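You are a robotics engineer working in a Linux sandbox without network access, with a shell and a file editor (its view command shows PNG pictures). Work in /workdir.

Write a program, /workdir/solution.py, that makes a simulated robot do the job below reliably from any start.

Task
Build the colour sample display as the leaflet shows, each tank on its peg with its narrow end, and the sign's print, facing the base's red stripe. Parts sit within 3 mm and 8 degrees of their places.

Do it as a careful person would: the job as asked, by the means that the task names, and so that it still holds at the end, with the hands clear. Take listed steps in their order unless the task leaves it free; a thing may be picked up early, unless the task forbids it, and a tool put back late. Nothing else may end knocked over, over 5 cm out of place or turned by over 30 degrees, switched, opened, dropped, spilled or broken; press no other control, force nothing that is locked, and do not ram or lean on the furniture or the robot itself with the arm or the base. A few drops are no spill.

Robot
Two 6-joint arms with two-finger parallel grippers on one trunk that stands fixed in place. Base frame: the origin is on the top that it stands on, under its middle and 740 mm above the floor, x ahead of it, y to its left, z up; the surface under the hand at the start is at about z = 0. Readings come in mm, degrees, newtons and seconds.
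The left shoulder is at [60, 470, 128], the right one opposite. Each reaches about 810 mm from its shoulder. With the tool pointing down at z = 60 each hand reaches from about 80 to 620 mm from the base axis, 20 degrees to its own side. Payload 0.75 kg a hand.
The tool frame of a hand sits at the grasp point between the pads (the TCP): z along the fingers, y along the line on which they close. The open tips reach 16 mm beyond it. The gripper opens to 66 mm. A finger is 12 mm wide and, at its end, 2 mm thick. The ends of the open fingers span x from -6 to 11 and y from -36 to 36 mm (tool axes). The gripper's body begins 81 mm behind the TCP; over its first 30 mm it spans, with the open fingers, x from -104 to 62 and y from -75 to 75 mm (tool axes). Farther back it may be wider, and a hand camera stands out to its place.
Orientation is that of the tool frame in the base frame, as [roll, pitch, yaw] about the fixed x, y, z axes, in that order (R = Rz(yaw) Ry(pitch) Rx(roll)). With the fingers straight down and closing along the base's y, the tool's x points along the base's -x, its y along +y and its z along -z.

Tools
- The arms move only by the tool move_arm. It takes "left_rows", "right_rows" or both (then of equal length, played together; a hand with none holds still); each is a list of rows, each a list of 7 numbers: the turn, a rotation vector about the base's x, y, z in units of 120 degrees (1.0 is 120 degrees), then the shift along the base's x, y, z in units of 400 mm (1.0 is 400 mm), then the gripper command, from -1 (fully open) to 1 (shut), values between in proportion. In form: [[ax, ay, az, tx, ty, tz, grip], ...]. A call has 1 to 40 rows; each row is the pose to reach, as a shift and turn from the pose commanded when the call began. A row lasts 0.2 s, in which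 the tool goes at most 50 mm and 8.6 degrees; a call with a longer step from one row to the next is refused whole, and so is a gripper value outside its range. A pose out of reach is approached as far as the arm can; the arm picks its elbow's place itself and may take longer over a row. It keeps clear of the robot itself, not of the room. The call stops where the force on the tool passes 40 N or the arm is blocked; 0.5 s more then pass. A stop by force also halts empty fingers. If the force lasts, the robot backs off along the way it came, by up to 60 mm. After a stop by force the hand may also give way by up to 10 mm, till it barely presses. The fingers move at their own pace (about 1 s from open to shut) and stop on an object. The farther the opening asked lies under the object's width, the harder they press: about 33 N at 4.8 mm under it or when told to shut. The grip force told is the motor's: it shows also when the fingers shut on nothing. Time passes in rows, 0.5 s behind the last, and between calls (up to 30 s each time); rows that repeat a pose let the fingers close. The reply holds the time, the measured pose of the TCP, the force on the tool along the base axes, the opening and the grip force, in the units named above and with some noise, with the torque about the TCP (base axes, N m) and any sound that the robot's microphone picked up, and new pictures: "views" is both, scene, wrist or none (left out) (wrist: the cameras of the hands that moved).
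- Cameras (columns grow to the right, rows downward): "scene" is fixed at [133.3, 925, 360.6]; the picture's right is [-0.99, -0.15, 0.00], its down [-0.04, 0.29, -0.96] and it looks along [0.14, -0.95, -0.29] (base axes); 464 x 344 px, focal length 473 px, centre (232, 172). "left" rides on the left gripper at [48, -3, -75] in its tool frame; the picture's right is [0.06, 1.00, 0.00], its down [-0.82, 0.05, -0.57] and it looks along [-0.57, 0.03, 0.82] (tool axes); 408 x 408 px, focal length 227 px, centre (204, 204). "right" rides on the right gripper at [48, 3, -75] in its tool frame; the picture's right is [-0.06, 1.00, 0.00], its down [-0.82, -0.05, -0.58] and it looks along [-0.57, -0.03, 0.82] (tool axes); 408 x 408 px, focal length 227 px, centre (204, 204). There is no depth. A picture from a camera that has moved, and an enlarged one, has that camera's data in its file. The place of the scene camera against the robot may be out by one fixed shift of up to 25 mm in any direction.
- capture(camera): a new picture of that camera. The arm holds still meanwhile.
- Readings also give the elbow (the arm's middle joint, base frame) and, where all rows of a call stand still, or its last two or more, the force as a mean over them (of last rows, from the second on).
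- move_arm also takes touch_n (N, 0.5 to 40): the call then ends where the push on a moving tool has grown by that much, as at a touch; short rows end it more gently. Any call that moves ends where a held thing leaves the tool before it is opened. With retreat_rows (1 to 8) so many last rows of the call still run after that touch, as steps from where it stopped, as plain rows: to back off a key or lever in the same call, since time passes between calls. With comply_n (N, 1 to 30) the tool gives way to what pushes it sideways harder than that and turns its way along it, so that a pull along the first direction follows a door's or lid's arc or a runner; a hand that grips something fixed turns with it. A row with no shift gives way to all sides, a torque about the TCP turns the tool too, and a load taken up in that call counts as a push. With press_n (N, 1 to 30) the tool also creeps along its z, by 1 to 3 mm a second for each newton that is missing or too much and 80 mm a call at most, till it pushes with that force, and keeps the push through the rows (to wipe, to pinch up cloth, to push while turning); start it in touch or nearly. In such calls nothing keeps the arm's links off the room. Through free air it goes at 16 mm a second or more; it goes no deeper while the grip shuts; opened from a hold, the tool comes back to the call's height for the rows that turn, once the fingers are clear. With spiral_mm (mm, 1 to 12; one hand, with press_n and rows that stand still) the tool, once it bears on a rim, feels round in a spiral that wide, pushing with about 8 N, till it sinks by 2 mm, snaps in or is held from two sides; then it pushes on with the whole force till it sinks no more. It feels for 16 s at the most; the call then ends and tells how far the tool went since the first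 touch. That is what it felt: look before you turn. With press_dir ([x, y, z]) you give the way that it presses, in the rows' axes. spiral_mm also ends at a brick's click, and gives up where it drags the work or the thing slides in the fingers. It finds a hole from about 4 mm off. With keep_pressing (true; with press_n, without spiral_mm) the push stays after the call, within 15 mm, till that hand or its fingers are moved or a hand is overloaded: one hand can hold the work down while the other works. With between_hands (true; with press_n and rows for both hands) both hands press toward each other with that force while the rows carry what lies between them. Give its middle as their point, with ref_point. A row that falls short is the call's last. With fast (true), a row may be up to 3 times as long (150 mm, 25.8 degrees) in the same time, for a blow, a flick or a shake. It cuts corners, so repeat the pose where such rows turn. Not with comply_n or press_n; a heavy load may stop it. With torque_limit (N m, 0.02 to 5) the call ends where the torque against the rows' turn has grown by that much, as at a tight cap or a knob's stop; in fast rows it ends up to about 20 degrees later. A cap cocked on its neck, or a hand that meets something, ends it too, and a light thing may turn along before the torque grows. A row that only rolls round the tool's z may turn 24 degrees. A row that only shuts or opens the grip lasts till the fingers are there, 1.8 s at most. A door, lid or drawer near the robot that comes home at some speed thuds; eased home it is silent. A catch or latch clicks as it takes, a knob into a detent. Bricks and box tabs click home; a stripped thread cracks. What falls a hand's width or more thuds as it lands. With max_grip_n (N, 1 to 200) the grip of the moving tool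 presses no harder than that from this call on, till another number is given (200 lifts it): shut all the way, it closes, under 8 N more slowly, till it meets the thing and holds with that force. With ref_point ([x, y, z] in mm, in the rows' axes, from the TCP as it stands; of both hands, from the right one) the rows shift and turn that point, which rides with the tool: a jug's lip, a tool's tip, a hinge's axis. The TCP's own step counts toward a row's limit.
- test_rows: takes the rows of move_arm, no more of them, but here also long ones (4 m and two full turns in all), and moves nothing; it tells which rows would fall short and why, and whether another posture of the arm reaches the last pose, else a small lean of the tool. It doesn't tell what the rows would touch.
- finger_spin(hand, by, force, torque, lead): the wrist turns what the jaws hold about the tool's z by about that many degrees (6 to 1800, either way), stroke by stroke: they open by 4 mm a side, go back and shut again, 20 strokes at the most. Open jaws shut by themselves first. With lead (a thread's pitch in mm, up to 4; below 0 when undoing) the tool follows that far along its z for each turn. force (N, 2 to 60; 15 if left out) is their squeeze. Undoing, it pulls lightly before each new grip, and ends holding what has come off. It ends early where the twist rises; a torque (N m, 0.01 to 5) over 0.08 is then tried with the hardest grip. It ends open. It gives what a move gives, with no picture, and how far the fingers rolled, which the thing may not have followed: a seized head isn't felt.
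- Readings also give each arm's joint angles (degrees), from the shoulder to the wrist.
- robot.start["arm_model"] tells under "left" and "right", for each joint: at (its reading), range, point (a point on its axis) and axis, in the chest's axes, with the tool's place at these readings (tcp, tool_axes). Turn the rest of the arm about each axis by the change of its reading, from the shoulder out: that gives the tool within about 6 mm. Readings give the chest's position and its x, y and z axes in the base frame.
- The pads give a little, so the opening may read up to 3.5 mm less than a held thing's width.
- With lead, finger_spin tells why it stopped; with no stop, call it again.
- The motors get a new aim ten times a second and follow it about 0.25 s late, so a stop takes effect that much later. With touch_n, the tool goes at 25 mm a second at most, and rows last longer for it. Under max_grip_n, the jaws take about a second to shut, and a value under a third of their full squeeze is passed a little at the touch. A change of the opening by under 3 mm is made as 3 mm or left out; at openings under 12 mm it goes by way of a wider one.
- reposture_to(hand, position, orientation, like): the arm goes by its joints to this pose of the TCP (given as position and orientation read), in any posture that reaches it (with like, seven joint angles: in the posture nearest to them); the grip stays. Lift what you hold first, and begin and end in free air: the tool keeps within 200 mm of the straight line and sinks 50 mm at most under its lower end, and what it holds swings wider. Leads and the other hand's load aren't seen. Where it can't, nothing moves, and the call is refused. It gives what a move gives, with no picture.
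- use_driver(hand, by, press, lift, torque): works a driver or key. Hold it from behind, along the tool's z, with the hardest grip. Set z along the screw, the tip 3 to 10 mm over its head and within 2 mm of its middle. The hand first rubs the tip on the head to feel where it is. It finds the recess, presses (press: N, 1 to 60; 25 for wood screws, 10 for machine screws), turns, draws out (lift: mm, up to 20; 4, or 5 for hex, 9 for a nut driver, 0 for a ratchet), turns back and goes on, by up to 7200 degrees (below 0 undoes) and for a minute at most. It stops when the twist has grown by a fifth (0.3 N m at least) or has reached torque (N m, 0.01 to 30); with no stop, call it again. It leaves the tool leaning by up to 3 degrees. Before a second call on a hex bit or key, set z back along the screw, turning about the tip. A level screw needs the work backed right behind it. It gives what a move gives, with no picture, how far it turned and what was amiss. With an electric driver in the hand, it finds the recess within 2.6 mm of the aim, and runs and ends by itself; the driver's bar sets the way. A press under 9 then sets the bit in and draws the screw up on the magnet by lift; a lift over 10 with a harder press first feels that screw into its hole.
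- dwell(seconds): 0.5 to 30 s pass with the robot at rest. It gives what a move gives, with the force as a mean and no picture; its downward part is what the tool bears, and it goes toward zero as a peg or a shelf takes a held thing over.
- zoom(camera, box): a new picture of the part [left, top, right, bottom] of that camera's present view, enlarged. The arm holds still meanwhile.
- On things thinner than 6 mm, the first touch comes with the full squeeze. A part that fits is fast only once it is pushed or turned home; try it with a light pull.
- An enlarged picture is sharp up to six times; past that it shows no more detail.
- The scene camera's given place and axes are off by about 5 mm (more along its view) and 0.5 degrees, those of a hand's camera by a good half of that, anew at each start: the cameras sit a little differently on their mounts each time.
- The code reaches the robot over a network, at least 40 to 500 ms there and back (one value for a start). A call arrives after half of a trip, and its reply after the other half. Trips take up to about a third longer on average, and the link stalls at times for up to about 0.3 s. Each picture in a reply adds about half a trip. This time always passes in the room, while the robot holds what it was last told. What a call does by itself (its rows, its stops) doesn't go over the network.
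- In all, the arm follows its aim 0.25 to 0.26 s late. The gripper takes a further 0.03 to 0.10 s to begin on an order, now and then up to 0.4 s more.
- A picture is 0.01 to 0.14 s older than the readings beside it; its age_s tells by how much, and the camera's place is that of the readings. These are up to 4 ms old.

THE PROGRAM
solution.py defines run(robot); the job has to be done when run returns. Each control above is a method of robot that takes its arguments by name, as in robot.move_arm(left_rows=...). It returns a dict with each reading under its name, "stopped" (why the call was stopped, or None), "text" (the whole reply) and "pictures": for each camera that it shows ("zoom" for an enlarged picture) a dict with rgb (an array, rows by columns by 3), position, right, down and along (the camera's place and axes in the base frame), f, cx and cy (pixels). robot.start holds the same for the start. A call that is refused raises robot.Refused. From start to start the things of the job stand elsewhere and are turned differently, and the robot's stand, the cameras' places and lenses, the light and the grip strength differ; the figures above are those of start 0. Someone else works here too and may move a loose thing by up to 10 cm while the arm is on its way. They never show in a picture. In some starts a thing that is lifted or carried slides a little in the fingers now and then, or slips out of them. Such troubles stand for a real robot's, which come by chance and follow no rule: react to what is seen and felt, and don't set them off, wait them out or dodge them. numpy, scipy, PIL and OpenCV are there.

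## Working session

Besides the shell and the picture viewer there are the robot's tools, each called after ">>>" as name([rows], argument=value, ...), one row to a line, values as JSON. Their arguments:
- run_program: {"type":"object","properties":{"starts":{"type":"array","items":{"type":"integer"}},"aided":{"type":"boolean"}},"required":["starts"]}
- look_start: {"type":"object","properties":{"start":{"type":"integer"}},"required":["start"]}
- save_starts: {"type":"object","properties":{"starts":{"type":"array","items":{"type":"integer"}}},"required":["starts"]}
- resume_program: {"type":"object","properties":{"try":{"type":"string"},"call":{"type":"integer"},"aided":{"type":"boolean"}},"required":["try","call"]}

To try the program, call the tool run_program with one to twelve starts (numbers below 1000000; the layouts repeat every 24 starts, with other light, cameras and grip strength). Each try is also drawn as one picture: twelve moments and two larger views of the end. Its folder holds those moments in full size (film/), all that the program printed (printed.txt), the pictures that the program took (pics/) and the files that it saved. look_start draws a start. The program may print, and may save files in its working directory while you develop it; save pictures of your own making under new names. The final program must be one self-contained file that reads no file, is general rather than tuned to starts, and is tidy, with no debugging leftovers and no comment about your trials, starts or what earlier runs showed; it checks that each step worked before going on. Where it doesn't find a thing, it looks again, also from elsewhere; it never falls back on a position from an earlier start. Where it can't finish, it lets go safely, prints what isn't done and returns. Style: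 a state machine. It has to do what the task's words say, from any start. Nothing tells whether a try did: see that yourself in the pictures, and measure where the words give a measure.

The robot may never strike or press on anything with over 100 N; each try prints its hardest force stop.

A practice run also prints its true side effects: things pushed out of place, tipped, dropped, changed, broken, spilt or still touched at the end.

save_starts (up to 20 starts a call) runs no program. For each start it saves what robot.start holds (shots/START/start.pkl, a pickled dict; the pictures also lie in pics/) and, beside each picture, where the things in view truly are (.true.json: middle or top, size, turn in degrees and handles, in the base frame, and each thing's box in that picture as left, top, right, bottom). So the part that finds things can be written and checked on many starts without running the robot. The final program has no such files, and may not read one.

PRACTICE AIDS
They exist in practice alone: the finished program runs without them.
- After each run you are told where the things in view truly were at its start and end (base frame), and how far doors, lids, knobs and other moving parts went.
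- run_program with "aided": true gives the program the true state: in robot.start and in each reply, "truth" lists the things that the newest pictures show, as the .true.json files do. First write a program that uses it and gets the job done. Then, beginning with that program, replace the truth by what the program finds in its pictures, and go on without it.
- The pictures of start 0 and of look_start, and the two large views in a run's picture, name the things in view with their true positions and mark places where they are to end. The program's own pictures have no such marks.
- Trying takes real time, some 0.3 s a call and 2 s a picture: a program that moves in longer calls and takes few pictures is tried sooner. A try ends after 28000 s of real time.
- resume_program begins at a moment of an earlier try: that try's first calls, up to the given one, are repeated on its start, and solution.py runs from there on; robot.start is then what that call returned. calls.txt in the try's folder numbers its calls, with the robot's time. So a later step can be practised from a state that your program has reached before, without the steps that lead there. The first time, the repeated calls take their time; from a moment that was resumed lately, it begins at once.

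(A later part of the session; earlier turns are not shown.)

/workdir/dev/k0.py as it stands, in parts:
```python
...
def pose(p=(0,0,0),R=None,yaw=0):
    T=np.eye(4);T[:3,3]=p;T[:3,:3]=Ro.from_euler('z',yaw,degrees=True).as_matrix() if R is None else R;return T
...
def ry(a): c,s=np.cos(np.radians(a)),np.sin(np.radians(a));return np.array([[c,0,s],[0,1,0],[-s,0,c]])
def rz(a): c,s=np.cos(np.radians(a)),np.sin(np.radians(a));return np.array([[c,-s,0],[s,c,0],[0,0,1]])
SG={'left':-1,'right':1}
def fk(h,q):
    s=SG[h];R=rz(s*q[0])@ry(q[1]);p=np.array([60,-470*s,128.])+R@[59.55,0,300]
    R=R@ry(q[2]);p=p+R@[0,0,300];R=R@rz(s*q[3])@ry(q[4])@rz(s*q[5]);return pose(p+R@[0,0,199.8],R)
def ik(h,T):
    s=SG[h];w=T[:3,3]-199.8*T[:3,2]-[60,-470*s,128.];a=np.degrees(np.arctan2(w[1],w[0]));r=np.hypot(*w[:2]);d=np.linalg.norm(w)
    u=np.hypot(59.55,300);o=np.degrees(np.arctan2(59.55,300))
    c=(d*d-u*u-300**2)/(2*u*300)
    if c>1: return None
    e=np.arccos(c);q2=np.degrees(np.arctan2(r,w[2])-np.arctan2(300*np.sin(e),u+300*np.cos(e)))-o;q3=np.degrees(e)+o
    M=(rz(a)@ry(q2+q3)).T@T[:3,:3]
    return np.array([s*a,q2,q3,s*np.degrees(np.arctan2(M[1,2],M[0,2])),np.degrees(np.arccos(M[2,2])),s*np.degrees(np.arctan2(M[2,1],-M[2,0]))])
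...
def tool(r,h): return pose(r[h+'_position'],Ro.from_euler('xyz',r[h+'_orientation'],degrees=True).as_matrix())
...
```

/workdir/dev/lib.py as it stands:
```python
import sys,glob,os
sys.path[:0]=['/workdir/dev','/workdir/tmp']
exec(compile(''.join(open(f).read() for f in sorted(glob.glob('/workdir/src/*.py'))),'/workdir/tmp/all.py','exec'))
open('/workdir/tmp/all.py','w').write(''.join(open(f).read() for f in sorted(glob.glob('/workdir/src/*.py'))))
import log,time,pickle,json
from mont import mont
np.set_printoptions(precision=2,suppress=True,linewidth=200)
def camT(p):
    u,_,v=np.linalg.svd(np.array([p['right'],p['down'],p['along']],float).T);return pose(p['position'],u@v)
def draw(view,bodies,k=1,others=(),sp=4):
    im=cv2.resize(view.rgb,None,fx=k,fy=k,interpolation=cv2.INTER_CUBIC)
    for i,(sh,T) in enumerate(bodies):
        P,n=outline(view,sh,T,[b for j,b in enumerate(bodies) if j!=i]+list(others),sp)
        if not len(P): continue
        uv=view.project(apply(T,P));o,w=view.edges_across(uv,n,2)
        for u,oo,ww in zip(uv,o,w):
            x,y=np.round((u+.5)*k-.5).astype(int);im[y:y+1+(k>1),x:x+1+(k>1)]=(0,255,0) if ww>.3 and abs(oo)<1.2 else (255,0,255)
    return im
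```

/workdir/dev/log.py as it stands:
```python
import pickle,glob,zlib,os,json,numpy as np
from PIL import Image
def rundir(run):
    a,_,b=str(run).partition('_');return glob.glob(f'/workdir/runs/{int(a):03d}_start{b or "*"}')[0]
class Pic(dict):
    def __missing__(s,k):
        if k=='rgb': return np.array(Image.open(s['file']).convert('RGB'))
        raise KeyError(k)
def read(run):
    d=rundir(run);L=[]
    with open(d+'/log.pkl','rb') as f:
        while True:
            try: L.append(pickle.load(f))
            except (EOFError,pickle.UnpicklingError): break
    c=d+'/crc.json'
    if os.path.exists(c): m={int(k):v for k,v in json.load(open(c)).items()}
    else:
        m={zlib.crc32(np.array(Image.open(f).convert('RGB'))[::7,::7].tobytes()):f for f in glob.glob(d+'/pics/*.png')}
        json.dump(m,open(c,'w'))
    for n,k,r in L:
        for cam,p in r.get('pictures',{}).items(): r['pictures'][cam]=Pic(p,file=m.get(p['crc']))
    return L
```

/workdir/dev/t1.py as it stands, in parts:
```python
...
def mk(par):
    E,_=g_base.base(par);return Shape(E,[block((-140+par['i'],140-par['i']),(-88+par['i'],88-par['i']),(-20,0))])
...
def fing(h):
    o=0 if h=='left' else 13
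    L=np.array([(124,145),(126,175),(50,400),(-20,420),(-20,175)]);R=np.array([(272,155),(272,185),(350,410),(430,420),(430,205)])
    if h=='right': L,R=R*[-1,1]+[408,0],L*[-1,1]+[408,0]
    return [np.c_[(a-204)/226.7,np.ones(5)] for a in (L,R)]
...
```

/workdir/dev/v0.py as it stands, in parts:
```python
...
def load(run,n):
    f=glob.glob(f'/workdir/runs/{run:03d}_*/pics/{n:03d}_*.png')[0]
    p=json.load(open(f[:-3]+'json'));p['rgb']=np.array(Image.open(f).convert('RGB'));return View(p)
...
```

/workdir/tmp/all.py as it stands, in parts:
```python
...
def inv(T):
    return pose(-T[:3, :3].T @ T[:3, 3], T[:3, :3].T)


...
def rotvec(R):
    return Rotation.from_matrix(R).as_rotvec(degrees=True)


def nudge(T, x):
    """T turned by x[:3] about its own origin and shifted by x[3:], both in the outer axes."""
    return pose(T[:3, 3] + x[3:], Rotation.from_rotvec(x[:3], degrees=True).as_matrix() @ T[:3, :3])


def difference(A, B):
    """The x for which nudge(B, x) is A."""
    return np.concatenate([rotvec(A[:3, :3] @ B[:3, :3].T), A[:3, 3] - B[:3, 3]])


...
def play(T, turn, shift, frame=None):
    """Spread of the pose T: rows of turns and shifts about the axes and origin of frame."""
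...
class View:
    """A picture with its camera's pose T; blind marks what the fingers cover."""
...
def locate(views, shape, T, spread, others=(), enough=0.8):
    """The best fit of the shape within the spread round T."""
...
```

View /workdir/tmp/m.png

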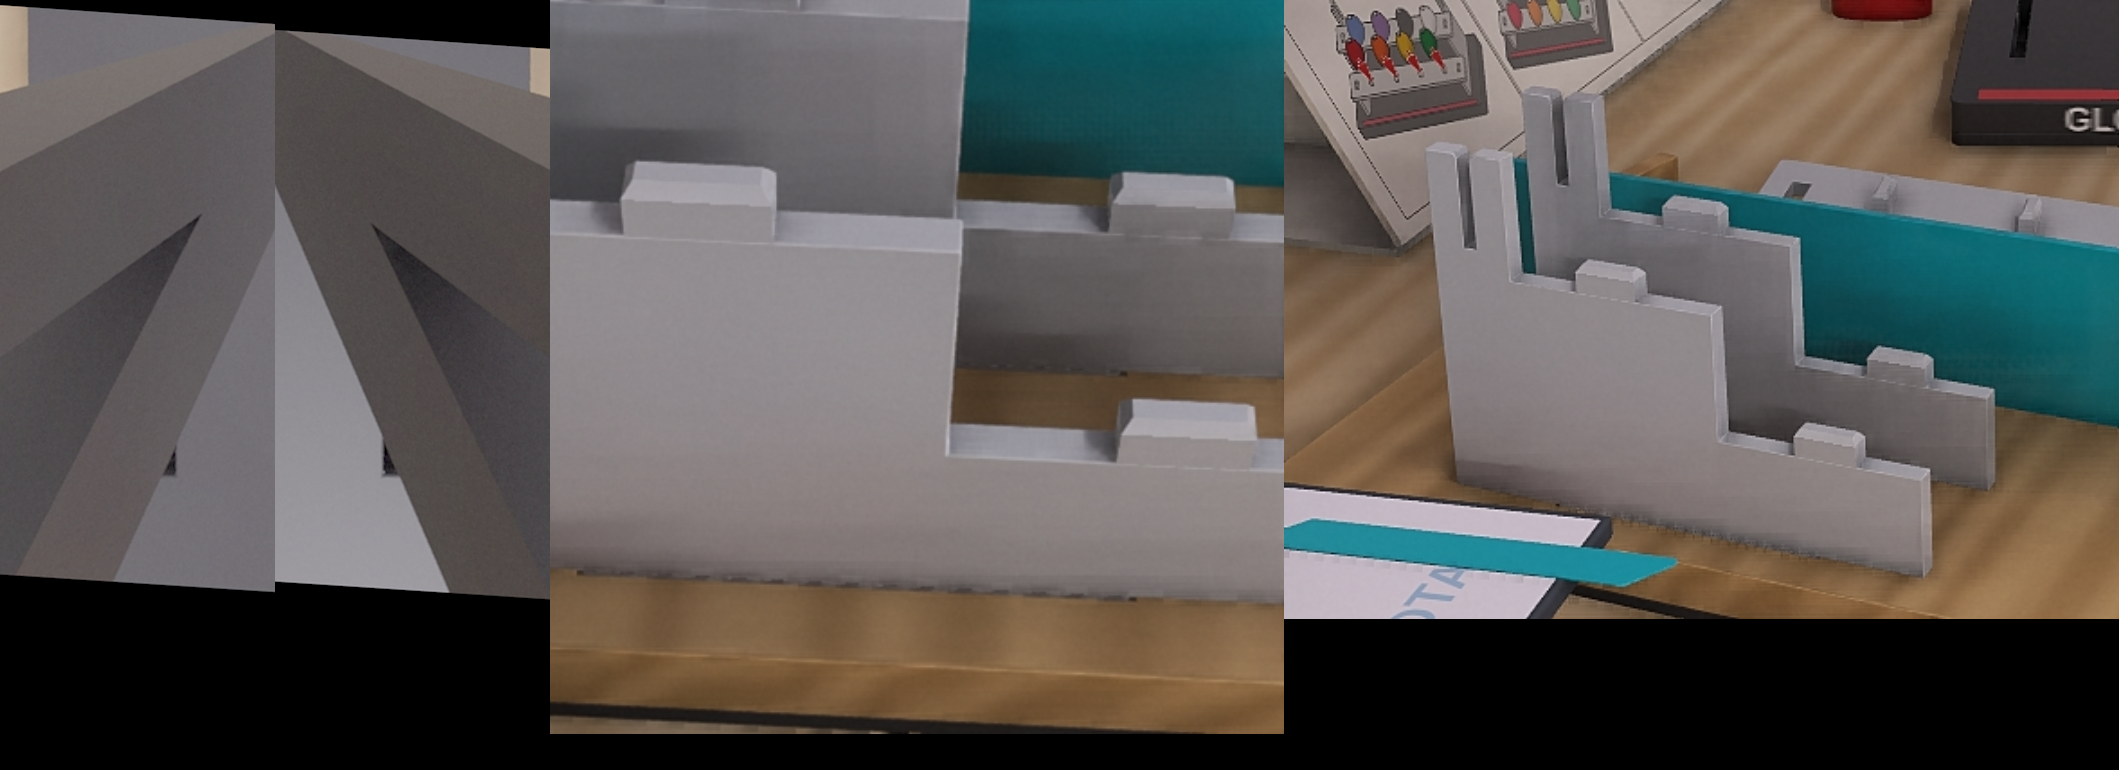

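```bash
cd /workdir; cat > dev/t3.py <<'E'
from lib import *
import t1,t2,k0
sh=t1.mk(dict(t2.par,ha=6.6,hy=7.6,sa=258,sy=-78.6));T0=pose((227,12,20),rz(-170))
for run in ('6_0','6_24'):
  L=log.read(run);out=[];prev=None
  for i,(n,k,r) in enumerate(L):
    if n=='note':
        r=L[i+1][2];h='right' if k[0]=='step' else k[1]
        p=r['pictures'][h];v=View(p,camT(p),t1.fing(h))
        if k[0]=='step' and prev is not None: f=locate([v],sh,prev,play(T0,.7,2,v.T),enough=.85)
        else: f=locate([v],sh,T0,play(T0,2.5,5,v.T),enough=.9)
        prev=f.T
        pr=[x[2] for x in L[:i] if x[0]!='note'][-1]
        out.append(dict(kind=k[0],j=k[1],h=h,cmd=k[2],q=np.delete(r[h+'_joint angles'],2),qprev=np.delete(pr[h+'_joint angles'],2),tool=k0.tool(r,h),cam=v.T,T=f.T,cov=f.covariance,Q=f.quality,F=r[h+'_wrist_force']))
  pickle.dump(out,open(f'tmp/cal{run}.pkl','wb'))
  print(np.array([o['Q'] for o in out]))
E
python3 dev/t3.py
cat > dev/t4.py <<'E'
from lib import *
import k0
for run in ('6_0',):
  O=pickle.load(open(f'tmp/cal{run}.pkl','rb'));S=[o for o in O if o['kind']=='step']
  print('mount',inv(S[0]['tool'])@S[0]['cam'])
  M=inv(S[0]['tool'])@S[0]['cam']
  B=S[0]['T']
  for o in S:
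    qr=k0.ik('right',o['tool']);tt=B@inv(o['T'])@o['cam']@inv(M);qt=k0.ik('right',tt)
    print(o['j'],'read-cmd',qr-o['cmd'],'true-read',qt-qr,'read %.2f'%qr[o['j']],o['F'])
E
python3 dev/t4.py
```

```text
[0.83 0.82 0.82 0.83 0.82 0.83 0.82 0.82 0.82 0.82 0.82 0.83 0.83 0.83 0.83 0.83 0.83 0.82 0.82 0.83 0.83 0.82 0.82 0.82 0.82 0.81 0.83 0.83 0.82 0.82 0.83 0.83 0.84 0.84 0.83 0.83 0.83 0.82 0.83
 0.83 0.83 0.83 0.83 0.83 0.81 0.82 0.84 0.83 0.83 0.83 0.84 0.84 0.83 0.83 0.84 0.83 0.82 0.81 0.81 0.82 0.82 0.82 0.83 0.82 0.83 0.83 0.82 0.83 0.82 0.83 0.82 0.82 0.82 0.82 0.82 0.82 0.83 0.81
 0.83 0.81 0.82 0.82 0.83 0.83 0.84 0.84 0.83 0.84 0.84 0.82 0.83 0.83 0.83 0.83 0.83 0.82 0.84 0.82 0.82 0.82 0.82 0.81 0.82 0.82 0.81 0.81 0.82 0.81 0.98 0.8  0.8  0.95 0.97 0.97 0.96 0.96 0.96
 0.88 0.77 0.96 0.93 0.92 0.97 0.84 0.91 0.97 0.96 0.94 0.91 0.97 0.95 0.97 0.95 0.96 0.89 0.96 0.95 0.97 0.97 0.95 0.91 0.97 0.84 0.98 0.97 0.96 0.98 0.98 0.98 0.97 0.98 0.98 0.98 0.98 0.97 0.93
 0.95 0.93 0.96 0.98 0.97 0.98 0.98 0.95 0.98 0.99 0.98 0.93 0.98 0.96 0.96 0.97 0.97 0.98 0.98 0.98 0.97 0.97 0.97 0.98]
[0.98 0.96 0.98 0.98 0.98 0.98 0.98 0.98 0.98 0.98 0.98 0.97 0.97 0.97 0.97 0.97 0.96 0.97 0.98 0.97 0.98 0.98 0.98 0.98 0.98 0.98 0.98 0.98 0.98 0.97 0.97 0.98 0.96 0.97 0.97 0.98 0.97 0.98 0.97
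 0.98 0.97 0.98 0.97 0.98 0.98 0.98 0.98 0.98 0.97 0.98 0.98 0.98 0.97 0.98 0.97 0.98 0.98 0.98 0.97 0.98 0.98 0.97 0.97 0.98 0.98 0.98 0.98 0.98 0.98 0.98 0.98 0.98 0.98 0.98 0.97 0.98 0.98 0.98
 0.98 0.98 0.97 0.97 0.98 0.98 0.97 0.97 0.98 0.97 0.97 0.98 0.98 0.97 0.98 0.98 0.98 0.98 0.97 0.98 0.98 0.98 0.97 0.96 0.98 0.97 0.97 0.98 0.97 0.98 0.98 0.93 0.97 0.99 0.99 0.99 0.98 0.99 0.99
 0.89 0.92 0.99 0.98 0.98 0.99 0.88 0.95 0.99 0.98 0.99 0.92 0.99 0.99 0.98 0.98 0.99 0.89 0.93 0.93 0.98 0.99 0.99 0.92 0.98 0.95 0.98 0.98 0.94 0.98 0.97 0.98 0.98 0.98 0.98 0.98 0.98 0.98 0.9
 0.91 0.91 0.97 0.99 0.97 0.96 0.98 0.97 0.98 0.98 0.98 0.91 0.98 0.97 0.91 0.94 0.97 0.98 0.97 0.98 0.98 0.98 0.98 0.97]
mount [[ -0.06  -0.82  -0.57  46.99]
 [  1.    -0.05  -0.04   3.38]
 [  0.    -0.57   0.82 -75.32]
 [  0.     0.     0.     1.  ]]
0 read-cmd [-0.55 -0.33  1.05  0.59 -0.04  0.09] true-read [ 0.  0.  0.  0. -0. -0.] read 66.45 [-3.2, -9.7, -1.5]
0 read-cmd [-0.57 -0.31  1.    0.7  -0.17 -0.24] true-read [-0.07  0.03 -0.04  0.07  0.01 -0.08] read 66.73 [-2.1, -8.3, -2.7]
0 read-cmd [-0.55 -0.21  0.72  0.67  0.11 -0.22] true-read [-0.17  0.01 -0.    0.16  0.   -0.2 ] read 67.05 [-2.6, -8.5, -2.2]
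0 read-cmd [-0.59 -0.17  0.61  0.71  0.3  -0.27] true-read [-0.19 -0.03  0.16  0.2  -0.25 -0.22] read 67.31 [-2.3, -9.8, -2.5]
0 read-cmd [-0.29 -0.15  0.59  0.72  0.31 -0.27] true-read [-0.25 -0.03  0.2   0.24 -0.34 -0.3 ] read 67.31 [-3.3, -6.9, -1.4]
0 read-cmd [-0.09 -0.2   0.65  0.79  0.23 -0.57] true-read [-0.25  0.03  0.16  0.22 -0.37 -0.46] read 67.21 [-2.3, -4.5, 0.1]
0 read-cmd [ 0.14 -0.15  0.59  0.55  0.01 -0.63] true-read [-0.29  0.    0.16  0.25 -0.35 -0.42] read 67.14 [-1.0, -1.9, 0.6]
0 read-cmd [-0.09 -0.14  0.58  0.56  0.02 -0.57] true-read [-0.34  0.01  0.12  0.27 -0.31 -0.51] read 66.61 [-2.6, -3.2, -1.0]
0 read-cmd [-0.06 -0.18  0.64  0.56  0.   -0.54] true-read [-0.27  0.07  0.    0.24 -0.22 -0.46] read 66.33 [-2.5, -3.2, 0.4]
0 read-cmd [-0.1  -0.13  0.53  0.65  0.1  -0.58] true-read [-0.22  0.01  0.12  0.15 -0.33 -0.4 ] read 66.00 [-3.0, -5.5, -1.3]
0 read-cmd [ 0.04 -0.13  0.56  0.64  0.06 -0.63] true-read [-0.24  0.04  0.02  0.22 -0.23 -0.38] read 65.84 [-1.8, -2.5, -0.7]
0 read-cmd [-0.07 -0.19  0.63  0.69  0.19 -0.65] true-read [-0.21  0.13 -0.12  0.25 -0.1  -0.37] read 65.42 [-3.3, -5.6, -2.7]
0 read-cmd [-0.05 -0.11  0.48  0.71  0.27 -0.53] true-read [-0.23  0.05 -0.04  0.17 -0.11 -0.43] read 65.15 [-4.6, -7.8, -2.0]
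0 read-cmd [-0.36 -0.08  0.41  0.71  0.3  -0.55] true-read [-0.22  0.02 -0.01  0.16 -0.1  -0.35] read 65.13 [-2.7, -5.7, -1.6]
0 read-cmd [-0.71  0.04  0.28  0.79  0.36 -0.6 ] true-read [-0.17  0.1  -0.2   0.12  0.08 -0.31] read 65.09 [-4.0, -9.4, -3.2]
0 read-cmd [-0.64  0.06  0.23  0.64  0.21 -0.63] true-read [-0.13  0.08 -0.15  0.11  0.04 -0.24] read 65.46 [-1.5, -5.5, -0.3]
0 read-cmd [-0.72  0.08  0.18  0.66  0.24 -0.51] true-read [-0.13  0.06 -0.08  0.13 -0.03 -0.28] read 65.68 [-1.1, -4.7, -0.8]
0 read-cmd [-0.8   0.07  0.18  0.67  0.26 -0.49] true-read [-0.14  0.08 -0.11  0.17  0.01 -0.31] read 65.90 [-1.7, -5.4, -1.6]
1 read-cmd [-0.67 -0.12  0.12  0.75  0.03 -0.47] true-read [-0.17  0.    0.01  0.11 -0.1  -0.33] read 15.14 [-0.5, -4.1, 1.1]
1 read-cmd [-0.68 -0.17  0.17  0.89  0.11 -0.55] true-read [-0.21  0.09 -0.1   0.15 -0.1  -0.33] read 15.39 [-1.6, -4.3, 0.7]
1 read-cmd [-0.66 -0.25  0.12  0.78  0.01 -0.42] true-read [-0.18 -0.01  0.02  0.13 -0.13 -0.31] read 15.61 [-0.6, -2.0, 2.1]
1 read-cmd [-0.67  0.07  0.2   0.79  0.29 -0.38] true-read [-0.17  0.04 -0.09  0.12 -0.09 -0.35] read 16.23 [-2.4, -6.1, -1.9]
1 read-cmd [-0.54  0.38  0.19  0.55  0.29 -0.43] true-read [-0.21  0.07 -0.11  0.18 -0.02 -0.29] read 16.24 [0.0, -3.0, -0.4]
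1 read-cmd [-0.55  0.68  0.18  0.59  0.21 -0.45] true-read [-0.18  0.08 -0.11  0.13 -0.04 -0.29] read 16.24 [0.7, 0.7, -0.6]
1 read-cmd [-0.5   0.94  0.19  0.68  0.06 -0.41] true-read [-0.23  0.08 -0.03  0.12 -0.1  -0.33] read 16.20 [3.5, 6.9, -0.9]
1 read-cmd [-0.51  1.23  0.15  0.69  0.33 -0.41] true-read [-0.24  0.07 -0.01  0.21 -0.18 -0.34] read 16.19 [0.5, -0.9, -3.6]
1 read-cmd [-0.48  1.31 -0.01  0.72  0.19 -0.32] true-read [-0.22  0.04  0.07  0.16 -0.18 -0.38] read 15.97 [3.0, 5.6, -1.7]
1 read-cmd [-0.52  1.28  0.04  0.71  0.24 -0.38] true-read [-0.22  0.04  0.05  0.23 -0.26 -0.38] read 15.64 [1.5, 4.4, -2.0]
1 read-cmd [-0.49  1.36  0.02  0.66  0.35 -0.36] true-read [-0.24  0.08  0.01  0.21 -0.18 -0.39] read 15.42 [2.6, 4.2, -3.0]
1 read-cmd [-0.45  1.54 -0.02  0.61  0.38 -0.33] true-read [-0.3   0.06  0.06  0.27 -0.27 -0.44] read 15.30 [2.7, 3.7, -2.5]
1 read-cmd [-0.44  1.17  0.06  0.62 -0.01 -0.27] true-read [-0.27 -0.    0.09  0.25 -0.26 -0.45] read 14.62 [3.1, 7.3, -1.6]
1 read-cmd [-0.48  0.83  0.12  0.69 -0.22 -0.31] true-read [-0.2   0.01  0.07  0.16 -0.21 -0.37] read 14.59 [4.7, 10.2, 1.2]
1 read-cmd [-0.45  0.48  0.18  0.67  0.09 -0.28] true-read [-0.24  0.06 -0.02  0.21 -0.14 -0.41] read 14.54 [0.5, 0.7, -0.2]
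1 read-cmd [-0.44  0.23  0.12  0.63  0.19 -0.27] true-read [-0.24  0.03 -0.    0.25 -0.16 -0.42] read 14.58 [-0.5, -0.5, -0.5]
1 read-cmd [-0.46 -0.09  0.14  0.67  0.1  -0.29] true-read [-0.19  0.04 -0.01  0.18 -0.14 -0.36] read 14.56 [0.2, 0.0, 1.2]
1 read-cmd [-0.49 -0.37  0.19  0.7  -0.06 -0.32] true-read [-0.18  0.03 -0.01  0.14 -0.13 -0.37] read 14.59 [0.7, 1.3, 3.6]
2 read-cmd [-0.46 -0.24 -0.03  0.72  0.17 -0.37] true-read [-0.2   0.04 -0.03  0.21 -0.13 -0.3 ] read 86.01 [-0.5, -0.7, 2.5]
2 read-cmd [-0.45 -0.1  -0.08  0.73  0.01 -0.33] true-read [-0.24  0.05 -0.03  0.2  -0.12 -0.38] read 86.26 [0.4, 2.2, 3.6]
2 read-cmd [-0.44  0.02 -0.26  0.72  0.31 -0.31] true-read [-0.26  0.04 -0.    0.22 -0.17 -0.43] read 86.38 [-0.9, -2.4, 1.8]
2 read-cmd [-0.49  0.05 -0.44  0.76  0.28 -0.35] true-read [-0.19  0.    0.05  0.17 -0.22 -0.34] read 86.51 [1.7, 2.7, 2.0]
2 read-cmd [-0.47  0.04 -0.04  0.73  0.28 -0.32] true-read [-0.17  0.04 -0.    0.16 -0.13 -0.34] read 86.61 [-1.6, -3.5, 0.5]
2 read-cmd [-0.47  0.06  0.25  0.73  0.27 -0.31] true-read [-0.19  0.04 -0.03  0.18 -0.11 -0.35] read 86.59 [0.0, -0.7, 0.5]
2 read-cmd [-0.47  0.06  0.58  0.77  0.15 -0.32] true-read [-0.21  0.05 -0.04  0.16  0.07 -0.37] read 86.62 [0.1, -0.8, -1.4]
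2 read-cmd [-0.48  0.04  0.7   0.79  0.04 -0.35] true-read [-0.19  0.06 -0.05  0.14 -0.09 -0.34] read 86.44 [-2.9, -8.6, -2.8]
2 read-cmd [-0.44  0.02  0.75  0.73 -0.05 -0.33] true-read [-0.23  0.08 -0.09  0.21 -0.01 -0.38] read 86.20 [-3.4, -6.1, -1.4]
2 read-cmd [-0.43  0.06  0.58  0.72  0.16 -0.34] true-read [-0.28  0.08 -0.04  0.24 -0.16 -0.44] read 85.72 [-4.0, -9.2, -2.4]
2 read-cmd [-0.43  0.17  0.64  0.71  0.07 -0.35] true-read [-0.27  0.06 -0.02  0.26 -0.14 -0.41] read 85.48 [-2.5, -4.2, -1.3]
2 read-cmd [-0.42  0.21  0.52  0.71  0.22 -0.27] true-read [-0.23  0.    0.05  0.23 -0.14 -0.42] read 85.06 [-1.5, -3.3, -1.0]
2 read-cmd [-0.43  0.14  0.75  0.74  0.06 -0.29] true-read [-0.22  0.07 -0.05  0.21 -0.11 -0.42] read 84.99 [-3.1, -6.8, -2.1]
2 read-cmd [-0.43  0.2   0.32  0.73 -0.09 -0.29] true-read [-0.19 -0.03  0.13  0.21 -0.21 -0.33] read 84.86 [1.7, 3.2, 0.0]
2 read-cmd [-0.44  0.14  0.11  0.74  0.1  -0.3 ] true-read [-0.18  0.01  0.11  0.18 -0.23 -0.33] read 84.95 [0.5, -1.2, -0.6]
2 read-cmd [-0.41  0.2  -0.22  0.7   0.15 -0.27] true-read [-0.21 -0.04  0.16  0.21 -0.31 -0.38] read 84.92 [3.6, 4.7, 2.6]
2 read-cmd [-0.43  0.17  0.1   0.71  0.01 -0.35] true-read [-0.18 -0.01  0.13  0.16 -0.27 -0.29] read 85.55 [4.4, 5.8, 2.5]
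2 read-cmd [-0.41  0.19 -0.16  0.63  0.14 -0.33] true-read [-0.21 -0.01  0.12  0.21 -0.26 -0.35] read 85.58 [1.9, 3.4, 2.7]
3 read-cmd [-0.4   0.16 -0.05  0.44  0.12 -0.32] true-read [-0.23  0.04  0.02  0.24 -0.18 -0.37] read -2.90 [2.5, 3.2, 2.8]
3 read-cmd [-0.41  0.2  -0.13  0.47  0.21 -0.35] true-read [-0.21 -0.02  0.16  0.12 -0.31 -0.33] read -2.27 [1.4, 2.5, 1.0]
3 read-cmd [-0.41  0.12  0.    0.5   0.21 -0.36] true-read [-0.22  0.06  0.06  0.18 -0.22 -0.33] read -1.64 [0.6, 0.3, 0.0]
3 read-cmd [-0.4   0.14  0.    0.27  0.35 -0.37] true-read [-0.22  0.04  0.08  0.23 -0.23 -0.34] read -1.27 [0.0, -0.8, 0.0]
3 read-cmd [-0.39  0.13  0.01  0.87  0.35 -0.35] true-read [-0.24  0.04  0.08  0.25 -0.2  -0.36] read -1.27 [-1.0, -2.5, 0.1]
3 read-cmd [-0.38  0.17 -0.02  0.96  0.24 -0.43] true-read [-0.26  0.04  0.07  0.23 -0.21 -0.41] read -1.78 [-1.0, 0.5, 0.2]
3 read-cmd [-0.4   0.16 -0.01  0.89  0.27 -0.42] true-read [-0.26  0.04  0.12  0.32 -0.28 -0.47] read -2.45 [0.8, 1.2, 0.9]
3 read-cmd [-0.36  0.12  0.11  0.8   0.22 -0.46] true-read [-0.28  0.07  0.03  0.26 -0.27 -0.39] read -3.14 [-0.6, -0.6, 1.9]
3 read-cmd [-0.37  0.14  0.05  0.96  0.29 -0.46] true-read [-0.27  0.06  0.07  0.24 -0.31 -0.39] read -3.58 [-0.1, -0.1, 0.6]
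3 read-cmd [-0.38  0.16  0.04  0.96  0.14 -0.45] true-read [-0.24  0.06  0.04  0.2  -0.23 -0.35] read -4.18 [0.1, 0.1, 1.1]
3 read-cmd [-0.37  0.22 -0.04  0.99  0.23 -0.43] true-read [-0.27  0.03  0.04  0.24 -0.25 -0.42] read -4.75 [-0.4, 0.8, 1.4]
3 read-cmd [-0.37  0.24  0.02  0.92  0.2  -0.41] true-read [-0.25  0.02  0.01  0.23 -0.21 -0.41] read -5.42 [-0.1, 0.6, 0.1]
3 read-cmd [-0.36  0.2   0.03  0.98  0.21 -0.4 ] true-read [-0.26  0.06 -0.01  0.2  -0.21 -0.41] read -5.96 [0.1, 0.7, 1.3]
3 read-cmd [-0.37  0.18  0.09  0.42  0.08 -0.4 ] true-read [-0.26  0.09 -0.08  0.21 -0.09 -0.4 ] read -5.92 [0.6, 0.9, 1.9]
3 read-cmd [-0.38  0.23  0.24  0.49 -0.16 -0.4 ] true-read [-0.21  0.04 -0.02  0.22 -0.15 -0.35] read -5.25 [2.5, 5.7, 2.0]
3 read-cmd [-0.35  0.24  0.27  0.35 -0.01 -0.39] true-read [-0.25  0.03 -0.06  0.21 -0.11 -0.4 ] read -4.79 [0.7, 0.1, 0.0]
3 read-cmd [-0.38  0.18  0.33  0.45 -0.14 -0.44] true-read [-0.24  0.09 -0.06  0.23 -0.1  -0.36] read -4.09 [1.9, 4.2, 1.6]
3 read-cmd [-0.37  0.19  0.33  0.36 -0.03 -0.44] true-read [-0.24  0.11 -0.08  0.21 -0.09 -0.4 ] read -3.58 [-0.8, -3.4, -0.7]
4 read-cmd [-0.36  0.22  0.33  0.58  0.09 -0.42] true-read [-0.25  0.06 -0.05  0.21 -0.15 -0.4 ] read 89.19 [-1.0, -3.3, -0.9]
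4 read-cmd [-0.38  0.24  0.27  0.6  -0.03 -0.43] true-read [-0.23  0.04 -0.03  0.16 -0.11 -0.38] read 89.67 [0.3, 0.1, -0.3]
4 read-cmd [-0.41  0.23  0.25  0.58 -0.07 -0.45] true-read [-0.2   0.06 -0.04  0.18 -0.13 -0.38] read 90.23 [0.1, -0.2, 0.3]
4 read-cmd [-0.37  0.2   0.33  0.56 -0.4  -0.4 ] true-read [-0.21  0.11 -0.17  0.16  0.06 -0.39] read 90.51 [1.8, 3.4, 0.7]
4 read-cmd [-0.39  0.2   0.33  0.61  0.34 -0.42] true-read [-0.19  0.11 -0.16  0.12  0.05 -0.37] read 90.64 [-1.2, -3.8, -1.5]
4 read-cmd [-0.4   0.21  0.31  0.7   0.22 -0.45] true-read [-0.18  0.12 -0.19  0.13  0.07 -0.35] read 89.92 [0.4, 3.0, 0.3]
4 read-cmd [-0.39  0.23  0.27  0.73  0.52 -0.45] true-read [-0.19  0.07 -0.11  0.12 -0.02 -0.35] read 89.63 [-0.6, -1.8, -1.2]
4 read-cmd [-0.38  0.19  0.28  0.87  0.34 -0.46] true-read [-0.21  0.09 -0.09  0.13 -0.03 -0.35] read 88.84 [0.1, 0.9, -0.2]
4 read-cmd [-0.37  0.23  0.25  0.8   0.58 -0.46] true-read [-0.29  0.06 -0.04  0.25 -0.07 -0.46] read 88.48 [0.0, -2.2, -0.2]
4 read-cmd [-0.36  0.18  0.32  0.78  0.7  -0.45] true-read [-0.26  0.07 -0.08  0.24 -0.03 -0.39] read 88.01 [-3.5, -7.0, -2.5]
4 read-cmd [-0.37  0.21  0.23  0.7   0.03 -0.46] true-read [-0.22  0.01  0.06  0.24 -0.19 -0.31] read 86.73 [1.2, 2.4, 0.1]
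4 read-cmd [-0.35  0.17  0.27  0.72  0.09 -0.45] true-read [-0.2   0.05  0.01  0.2  -0.13 -0.3 ] read 86.19 [0.3, -0.7, 1.1]
4 read-cmd [-0.37  0.2   0.24  0.73  0.15 -0.47] true-read [-0.17 -0.02  0.14  0.19 -0.26 -0.25] read 85.65 [0.5, 1.1, -0.1]
4 read-cmd [-0.37  0.21  0.19  0.66  0.   -0.47] true-read [-0.13 -0.04  0.18  0.16 -0.25 -0.2 ] read 86.10 [0.0, -0.9, -0.9]
4 read-cmd [-0.35  0.21  0.25  0.6  -0.25 -0.44] true-read [-0.17 -0.05  0.16  0.19 -0.25 -0.23] read 86.45 [2.1, 3.6, 1.1]
4 read-cmd [-0.37  0.22  0.26  0.73 -0.16 -0.46] true-read [-0.17 -0.05  0.15  0.21 -0.29 -0.26] read 87.14 [-0.2, 1.3, 1.5]
4 read-cmd [-0.39  0.24  0.22  0.67 -0.11 -0.47] true-read [-0.13 -0.05  0.15  0.12 -0.32 -0.24] read 87.79 [0.4, 1.4, -0.3]
4 read-cmd [-0.37  0.17  0.35  0.61 -0.36 -0.45] true-read [-0.19  0.04  0.02  0.16 -0.19 -0.33] read 88.14 [1.2, 3.2, 0.6]
5 read-cmd [-0.37  0.2   0.32  0.68 -0.22 -0.95] true-read [-0.23  0.02  0.05  0.2  -0.26 -0.36] read -23.23 [1.3, 1.6, 0.5]
5 read-cmd [-0.39  0.2   0.28  0.86 -0.12 -0.99] true-read [-0.21  0.01  0.1   0.15 -0.23 -0.37] read -22.67 [-0.9, 0.6, -0.2]
5 read-cmd [-0.38  0.24  0.23  0.78 -0.05 -0.79] true-read [-0.21 -0.02  0.11  0.15 -0.25 -0.38] read -21.87 [1.7, 2.9, 1.7]
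5 read-cmd [-0.38  0.19  0.3   0.72 -0.1  -0.6 ] true-read [-0.18 -0.01  0.1   0.13 -0.2  -0.33] read -21.08 [2.3, 3.5, 1.1]
5 read-cmd [-0.39  0.23  0.25  0.73  0.02 -0.31] true-read [-0.15 -0.05  0.14  0.12 -0.26 -0.29] read -21.39 [0.7, 0.8, -0.4]
5 read-cmd [-0.35  0.17  0.36  0.67 -0.05 -0.05] true-read [-0.17  0.    0.02  0.15 -0.13 -0.26] read -21.73 [-0.8, 0.1, 0.3]
5 read-cmd [-0.37  0.15  0.39  0.71 -0.03 -0.26] true-read [-0.2   0.05 -0.03  0.16 -0.09 -0.27] read -22.54 [0.2, -1.0, 0.0]
5 read-cmd [-0.4   0.17  0.36  0.75  0.    0.01] true-read [-0.16  0.05 -0.03  0.1  -0.11 -0.28] read -22.87 [-1.9, -3.2, -0.8]
5 read-cmd [-0.37  0.17  0.36  0.71  0.11  0.06] true-read [-0.22  0.05  0.01  0.18 -0.19 -0.33] read -23.43 [-2.0, -3.2, -1.4]
5 read-cmd [-0.4   0.23  0.2   0.72  0.33 -0.06] true-read [-0.2   0.03  0.09  0.16 -0.22 -0.36] read -24.15 [-2.9, -6.0, -2.2]
5 read-cmd [-0.39  0.25  0.17  0.71  0.35 -0.04] true-read [-0.24  0.01  0.1   0.21 -0.24 -0.39] read -24.73 [-2.4, -4.3, -1.1]
5 read-cmd [-0.37  0.27  0.13  0.69  0.38 -0.11] true-read [-0.23  0.02  0.06  0.22 -0.19 -0.32] read -25.40 [-2.2, -4.3, -0.4]
5 read-cmd [-0.36  0.28  0.12  0.67  0.39 -0.1 ] true-read [-0.27  0.01  0.14  0.26 -0.34 -0.43] read -25.98 [-0.5, -1.5, 0.2]
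5 read-cmd [-0.38  0.19  0.27  0.53  0.15 -0.71] true-read [-0.26  0.09 -0.01  0.22 -0.22 -0.41] read -25.99 [-0.5, 0.7, 0.9]
5 read-cmd [-0.39  0.26  0.17  0.71  0.25 -0.84] true-read [-0.28  0.04  0.07  0.25 -0.29 -0.45] read -25.52 [-2.5, -4.6, -1.0]
5 read-cmd [-0.39  0.29  0.13  0.66  0.23 -0.64] true-read [-0.25 -0.    0.12  0.21 -0.31 -0.4 ] read -24.73 [-0.2, -0.2, 1.5]
5 read-cmd [-0.39  0.22  0.22  0.7   0.11 -1.25] true-read [-0.24  0.08  0.02  0.23 -0.18 -0.4 ] read -24.74 [-2.8, -4.3, -1.0]
5 read-cmd [-0.35  0.24  0.19  0.59  0.06 -0.92] true-read [-0.3   0.05  0.06  0.28 -0.28 -0.45] read -23.80 [0.6, 1.9, 1.1]
```

```bash
cd /workdir; cat > dev/t5.py <<'E'
from lib import *
import k0
def lever(h,q):
    # gravity torque proxies for shoulder, elbow, forearm roll, wrist pitch
    s=k0.SG[h];R1=rz(s*q[0]);R2=R1@ry(q[1]);e=R2@[59.55,0,300];R3=R2@ry(q[2]);w=e+R3@[0,0,300];R4=R3@rz(s*q[3]);R6=R4@ry(q[4])@rz(s*q[5]);g=w+R6@[-10,0,100]
    pts=[(e*.6,.8),((e+w)/2,.9),(g,.9)]
    def tq(ax,o,P): return sum(m*np.cross(p-o,[0,0,-9.81e-3])@ax for p,m in P)
    return np.array([0,tq(R1[:,1],0*e,pts),tq(R1[:,1],e,pts[1:]),s*tq(R3[:,2],w,pts[2:]),tq(R4[:,1],w,pts[2:]),s*tq(R6[:,2],w,pts[2:])])
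for run in ('6_0','6_24'):
  O=pickle.load(open(f'tmp/cal{run}.pkl','rb'))
  for h in ('left','right'):
    S=[o for o in O if o['kind']=='pose' and o['h']==h and o['Q']>.88]
    M=np.mean([inv(o['tool'])@o['cam'] for o in S],0);u,_,v=np.linalg.svd(M[:3,:3]);M[:3,:3]=u@v
    for o in S: o['qr']=k0.ik(h,o['tool']);o['lv']=lever(h,o['qr']);o['W']=np.linalg.cholesky(np.linalg.inv(o['cov']+np.diag([.05]*3+[.3]*3)**2)).T
    print(run,h,len(S),'mount',M[:3,3],rotvec(M[:3,:3]),np.std([(inv(o['tool'])@o['cam'])[:3,3] for o in S],0))
    T0=pose((227,12,20),rz(-170))
    for name,use in (('mount',[1,0,0,0,0]),('+off',[1,1,0,0,0]),('+flex',[1,1,1,0,0]),('+back',[1,1,1,1,0]),('+gain',[1,1,1,1,1])):
        sc=np.r_[np.r_[[.5]*3,[3]*3]*use[0],np.ones(6)*2*use[1],np.ones(6)*1*use[2],np.ones(6)*.5*use[3],np.ones(6)*.02*use[4],[.1,.1,.5,.5,.5,.2]]
        def res(z,raw=False):
            x=z*sc;r=[]
            for o in S:
                q=o['qr']+x[6:12]+x[12:18]*o['lv']+x[18:24]*np.sign(o['q']-o['qprev'])+x[24:30]*o['qr']
                C=k0.fk(h,q)@nudge(M,x[:6]);pred=o['cam']@inv(C)@nudge(T0,x[30:]);d=difference(o['T'],pred)
                r.append(d if raw else o['W']@d)
            return np.array(r) if raw else np.r_[np.concatenate(r),z]
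        r=least_squares(res,np.zeros(36),loss='soft_l1');x=r.x*sc
        print('  ',name,'cost %.0f'%r.cost,'rms',res(r.x,True).std(0))
        if name in('+flex','+gain'): print('      mount',x[:6],'off',x[6:12],'flex',x[12:18],'\n      back',x[18:24],'gain',x[24:30]*100,'base',x[30:])
    E=np.array([o['qr']-o['cmd'] for o in S]);
    for j in range(6):
        A=np.array([[1,o['lv'][j],np.sign(o['q']-o['qprev'])[j]] for o in S]);c=np.linalg.lstsq(A,E[:,j],rcond=None)[0];print('   servo',j,c,'res %.2f'%np.std(E[:,j]-A@c),'lev',A[:,1].min().round(1),A[:,1].max().round(1))
E
python3 dev/t5.py
```

```text
6_0 left 36 mount [ 47.26  -2.76 -73.9 ] [-28.1  -26.43  83.62] [0.39 0.48 0.16]
   mount cost 973 rms [0.37 0.24 0.35 2.29 2.9  3.96]
   +off cost 77 rms [0.27 0.11 0.09 0.41 0.56 0.54]
   +flex cost 73 rms [0.27 0.11 0.08 0.38 0.47 0.49]
      mount [ 0.08 -0.05  0.02 -1.69  2.03  2.09] off [ 0.7   1.05  1.36 -2.51  0.05 -1.08] flex [ 0.   -0.04 -0.43 -0.12  0.5  -0.09] 
      back [-0. -0. -0. -0. -0. -0.] gain [-0. -0.  0.  0. -0. -0.] base [-0.1   0.49  0.17 -0.02  0.02 -0.  ]
   +back cost 65 rms [0.27 0.11 0.07 0.36 0.47 0.5 ]
   +gain cost 61 rms [0.26 0.11 0.07 0.33 0.41 0.43]
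      mount [ 0.08 -0.04  0.02 -1.57  1.99  1.  ] off [ 0.95  2.24  1.25 -2.5  -0.09 -1.04] flex [ 0.   -0.24 -0.3  -0.14  0.37  0.09] 
      back [ 0.01 -0.01 -0.   -0.03 -0.01 -0.06] gain [-0.39  1.49 -0.39  0.08 -0.04  0.01] base [-0.09  0.51  0.21 -0.   -0.04 -0.01]
   servo 0 [-0.14  0.   -0.32] res 0.53 lev 0.0 0.0
   servo 1 [-2.28  0.47 -0.75] res 1.13 lev 5.7 9.5
   servo 2 [-32.79   7.67  -0.35] res 1.73 lev 3.5 4.2
   servo 3 [ 0.45  1.14 -0.15] res 1.08 lev -0.5 0.3
   servo 4 [ 3.01 -2.89 -0.42] res 1.66 lev -0.1 0.3
   servo 5 [-0.22 33.99 -0.37] res 0.88 lev -0.0 0.0
6_0 right 30 mount [ 47.46   2.94 -75.3 ] [-26.84 -28.52  90.18] [0.53 0.39 0.24]
   mount cost 339 rms [0.2  0.15 0.25 1.11 1.31 1.77]
   +off cost 70 rms [0.19 0.12 0.11 0.59 0.65 0.73]
   +flex cost 70 rms [0.19 0.12 0.11 0.58 0.65 0.74]
      mount [ 0.24 -0.19  0.05  1.27 -2.2  -0.97] off [-0.68  0.01  0.41  1.08  0.5   0.13] flex [ 0.   -0.01 -0.08 -0.07  0.02 -0.02] 
      back [ 0.  0.  0.  0. -0.  0.] gain [ 0.  0. -0. -0. -0.  0.] base [ 0.07  0.05 -0.02 -0.07 -0.19 -0.  ]
   +back cost 60 rms [0.2  0.12 0.07 0.56 0.66 0.73]
   +gain cost 59 rms [0.2  0.12 0.07 0.56 0.65 0.72]
      mount [ 0.23 -0.17  0.05  1.15 -2.29 -0.88] off [-0.65  0.14  0.18  1.07  0.56  0.11] flex [ 0.   -0.04 -0.03 -0.04 -0.13  0.22] 
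      back [ 0.    0.01 -0.   -0.03 -0.   -0.08] gain [-0.04  0.24  0.05  0.1  -0.07  0.01] base [ 0.1   0.05  0.01 -0.05 -0.13 -0.01]
   servo 0 [-0.09  0.   -0.27] res 0.33 lev 0.0 0.0
   servo 1 [-1.3   0.3  -0.89] res 0.83 lev 5.9 9.6
   servo 2 [-26.67   6.62  -1.05] res 1.38 lev 3.7 4.2
   servo 3 [ 0.11  0.51 -0.34] res 0.76 lev -0.4 0.4
   servo 4 [ 1.04 -4.3  -0.69] res 1.13 lev -0.1 0.4
   servo 5 [-0.11 20.04 -0.23] res 0.48 lev -0.0 0.0
6_24 left 36 mount [ 47.6   -2.85 -74.05] [-28.08 -26.44  83.63] [0.64 0.45 0.21]
   mount cost 959 rms [0.31 0.22 0.37 2.35 2.92 3.88]
   +off cost 58 rms [0.18 0.12 0.09 0.32 0.31 0.27]
   +flex cost 54 rms [0.18 0.12 0.09 0.32 0.3  0.25]
      mount [ 0.14  0.16  0.08  0.28 -0.36 -3.16] off [ 0.7   0.95  0.71 -2.52  0.08 -1.31] flex [ 0.   -0.04 -0.26 -0.05  0.35 -0.96] 
      back [ 0. -0.  0. -0.  0.  0.] gain [-0. -0. -0. -0.  0. -0.] base [ 0.    0.48  0.17 -0.1   0.25  0.01]
   +back cost 44 rms [0.18 0.11 0.07 0.28 0.25 0.25]
   +gain cost 43 rms [0.18 0.12 0.07 0.28 0.26 0.25]
      mount [ 0.15  0.17  0.07  0.25 -0.34 -2.95] off [ 0.68  0.83  0.78 -2.5   0.13 -1.23] flex [-0.   -0.02 -0.28  0.08  0.31 -0.61] 
      back [ 0.   -0.01 -0.01 -0.04 -0.01 -0.06] gain [ 0.02 -0.11  0.01  0.27 -0.06  0.01] base [-0.02  0.5   0.26 -0.08  0.15  0.  ]
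   servo 0 [-0.18  0.   -0.32] res 0.28 lev 0.0 0.0
   servo 1 [-1.44  0.31 -0.53] res 0.75 lev 5.8 9.5
   servo 2 [-22.87   5.52  -0.18] res 1.26 lev 3.6 4.2
   servo 3 [ 0.29  0.75 -0.41] res 0.52 lev -0.5 0.3
   servo 4 [ 1.53 -0.67 -0.16] res 1.01 lev -0.1 0.3
   servo 5 [-0.33  8.12 -0.14] res 0.56 lev -0.0 0.0
6_24 right 35 mount [ 47.74   2.85 -75.5 ] [-26.87 -28.53  90.19] [0.34 0.49 0.16]
   mount cost 437 rms [0.48 0.17 0.26 1.54 1.43 1.75]
   +off cost 95 rms [0.45 0.15 0.1  1.38 0.42 0.85]
   +flex cost 93 rms [0.45 0.15 0.1  1.38 0.4  0.85]
      mount [-0.23  0.24  0.02 -3.22 -0.56  1.97] off [-0.7  -0.04  0.33  1.1   0.46  0.09] flex [-0.   -0.   -0.05 -0.02  0.14 -1.35] 
      back [-0. -0.  0. -0.  0. -0.] gain [-0. -0. -0.  0.  0.  0.] base [ 0.02  0.03  0.03 -0.12 -0.46  0.01]
   +back cost 76 rms [0.45 0.14 0.07 1.37 0.38 0.84]
   +gain cost 74 rms [0.46 0.14 0.07 1.34 0.38 0.82]
      mount [-0.24  0.25  0.01 -3.22 -0.65  0.97] off [-0.43  0.13  0.19  1.08  0.41  0.05] flex [ 0.   -0.01  0.01  0.1  -0.13 -0.64] 
      back [-0.    0.   -0.   -0.05 -0.02 -0.08] gain [-0.37 -0.18 -0.12  0.42 -0.08 -0.03] base [ 0.02  0.03  0.09 -0.03 -0.13 -0.  ]
   servo 0 [-0.13  0.   -0.23] res 0.31 lev 0.0 0.0
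   servo 1 [-1.97  0.39 -0.98] res 0.72 lev 5.7 9.6
   servo 2 [-25.75   6.37  -1.04] res 1.17 lev 3.7 4.2
   servo 3 [ 0.2   0.2  -0.29] res 0.74 lev -0.5 0.4
   servo 4 [ 1.08 -4.83 -0.74] res 1.10 lev -0.1 0.4
   servo 5 [-0.15 14.1  -0.21] res 0.53 lev -0.0 0.0
```

```bash
cd /workdir; cat > dev/t6.py <<'E'
from lib import *
import k0
src=open('dev/t5.py').read();exec(src[src.index('def lever'):src.index('for run')])
for run in ('6_0','6_24'):
  O=pickle.load(open(f'tmp/cal{run}.pkl','rb'))
  for h in ('left','right'):
    S=[o for o in O if o['kind']=='pose' and o['h']==h]
    for o in S: o['qr']=k0.ik(h,o['tool']);o['lv']=lever(h,o['qr'])
    def res(x):
        r=[]
        for o in S:
            C=k0.fk(h,o['cmd']);C=pose(C[:3,3]+x[3:6],C[:3,:3]@Rotation.from_rotvec(x[:3],degrees=True).as_matrix())
            qc=k0.ik(h,C)
            if qc is None: qc=o['cmd']
            r.append(o['qr']-qc-x[6:12]*o['lv']-x[12:18]*np.tanh((o['q']-o['qprev'])/1.5))
        return np.array(r)
    r=least_squares(lambda x:np.r_[res(x).ravel(),x[6:12]*.3],np.zeros(18),loss='soft_l1',f_scale=.3)
    print(run,h,'off',r.x[:6],'sag',r.x[6:12],'fric',r.x[12:],'\n   res',res(r.x).std(0))
    if run=='6_0' and h=='left': print(res(r.x)[:20])
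print(log.read('6_0')[0][2]['text'])
E
python3 dev/t6.py
```

```text
6_0 left off [ 1.39 -0.76  0.04 -0.51  0.36 12.75] sag [0.   0.15 0.13 0.63 0.34 0.11] fric [-0.31 -0.74 -0.52 -0.21 -0.17 -0.42] 
   res [0.16 0.21 0.27 0.13 0.21 0.15]
[[ 0.21  0.04  0.02  0.02 -0.25  0.26]
 [ 0.04  0.15  0.01 -0.07 -0.1   0.13]
 [-0.25  0.06  0.01 -0.04 -0.15  0.01]
 [-0.13 -0.36 -0.05  0.14  0.09 -0.05]
 [-0.01  0.02 -0.02 -0.07  0.01 -0.18]
 [-0.08  0.02 -0.01  0.04  0.16  0.17]
 [ 0.06  0.06 -0.15 -0.05  0.07  0.12]
 [-0.12 -0.13  0.25 -0.01 -0.04 -0.11]
 [ 0.05  0.11 -0.21 -0.02  0.25 -0.19]
 [ 0.22 -0.18  0.21  0.08 -0.15  0.01]
 [-0.03  0.03 -0.1   0.23  0.04  0.05]
 [ 0.03  0.02 -0.02 -0.22  0.01  0.15]
 [-0.07 -0.13 -0.06  0.19  0.22 -0.18]
 [-0.25 -0.28  0.27  0.2  -0.21 -0.09]
 [-0.25 -0.14  0.32 -0.05 -0.27 -0.2 ]
 [-0.09  0.27 -0.29  0.01  0.35  0.13]
 [-0.12 -0.17  0.32 -0.07 -0.16 -0.05]
 [-0.1  -0.15  0.52 -0.14 -0.32 -0.13]
 [ 0.    0.22 -0.29  0.06  0.19  0.04]
 [ 0.01  0.   -0.34 -0.16 -0.04  0.14]]
6_0 right off [-0.51 -0.96  0.02 -0.11 -0.46  5.63] sag [0.   0.16 0.12 0.57 0.44 0.24] fric [-0.33 -0.78 -0.55 -0.17 -0.15 -0.53] 
   res [0.14 0.32 0.5  0.18 0.3  0.17]
6_24 left off [ 0.09 -0.74  0.16 -0.59  1.63  8.86] sag [-0.    0.17  0.09  0.74  0.02  0.04] fric [-0.28 -0.67 -0.4  -0.16 -0.12 -0.41] 
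   res [0.15 0.26 0.34 0.16 0.27 0.2 ]
6_24 right off [-0.65 -0.84  0.08  0.22 -0.84  5.73] sag [-0.    0.16  0.09  0.61 -0.09  0.07] fric [-0.31 -0.83 -0.54 -0.16 -0.18 -0.46] 
   res [0.13 0.22 0.33 0.14 0.21 0.17]
time: 0.0
left_position: [287.5, 4.4, 211.5]
left_orientation: [178.8, -0.6, 179.6]
left_wrist_force: [0.6, -0.5, 0.2]
left_torque: [0.04, -0.02, 0.03]
left_opening: 65.9
left_grip_force: 0.0
left_joint angles: [63.9, 39.5, 0.0, 33.1, 0.1, 108.7, 63.5]
left_elbow: [163.9, 256.9, 322.0]
right_position: [318.2, -327.7, 253.1]
right_orientation: [-179.6, -0.9, -179.9]
right_wrist_force: [-0.7, -0.3, 0.9]
right_torque: [-0.02, 0.03, -0.03]
right_opening: 65.9
right_grip_force: 0.0
right_joint angles: [28.8, -11.5, 0.0, 97.9, 0.1, 94.6, 28.7]
right_elbow: [59.0, -471.0, 434.0]
chest position: [0.1, -0.1, 127.9]
chest axes: [[1.0, 0.0004, 0.0], [-0.0004, 1.0, 0.0], [0.0, 0.0, 1.0]]
```

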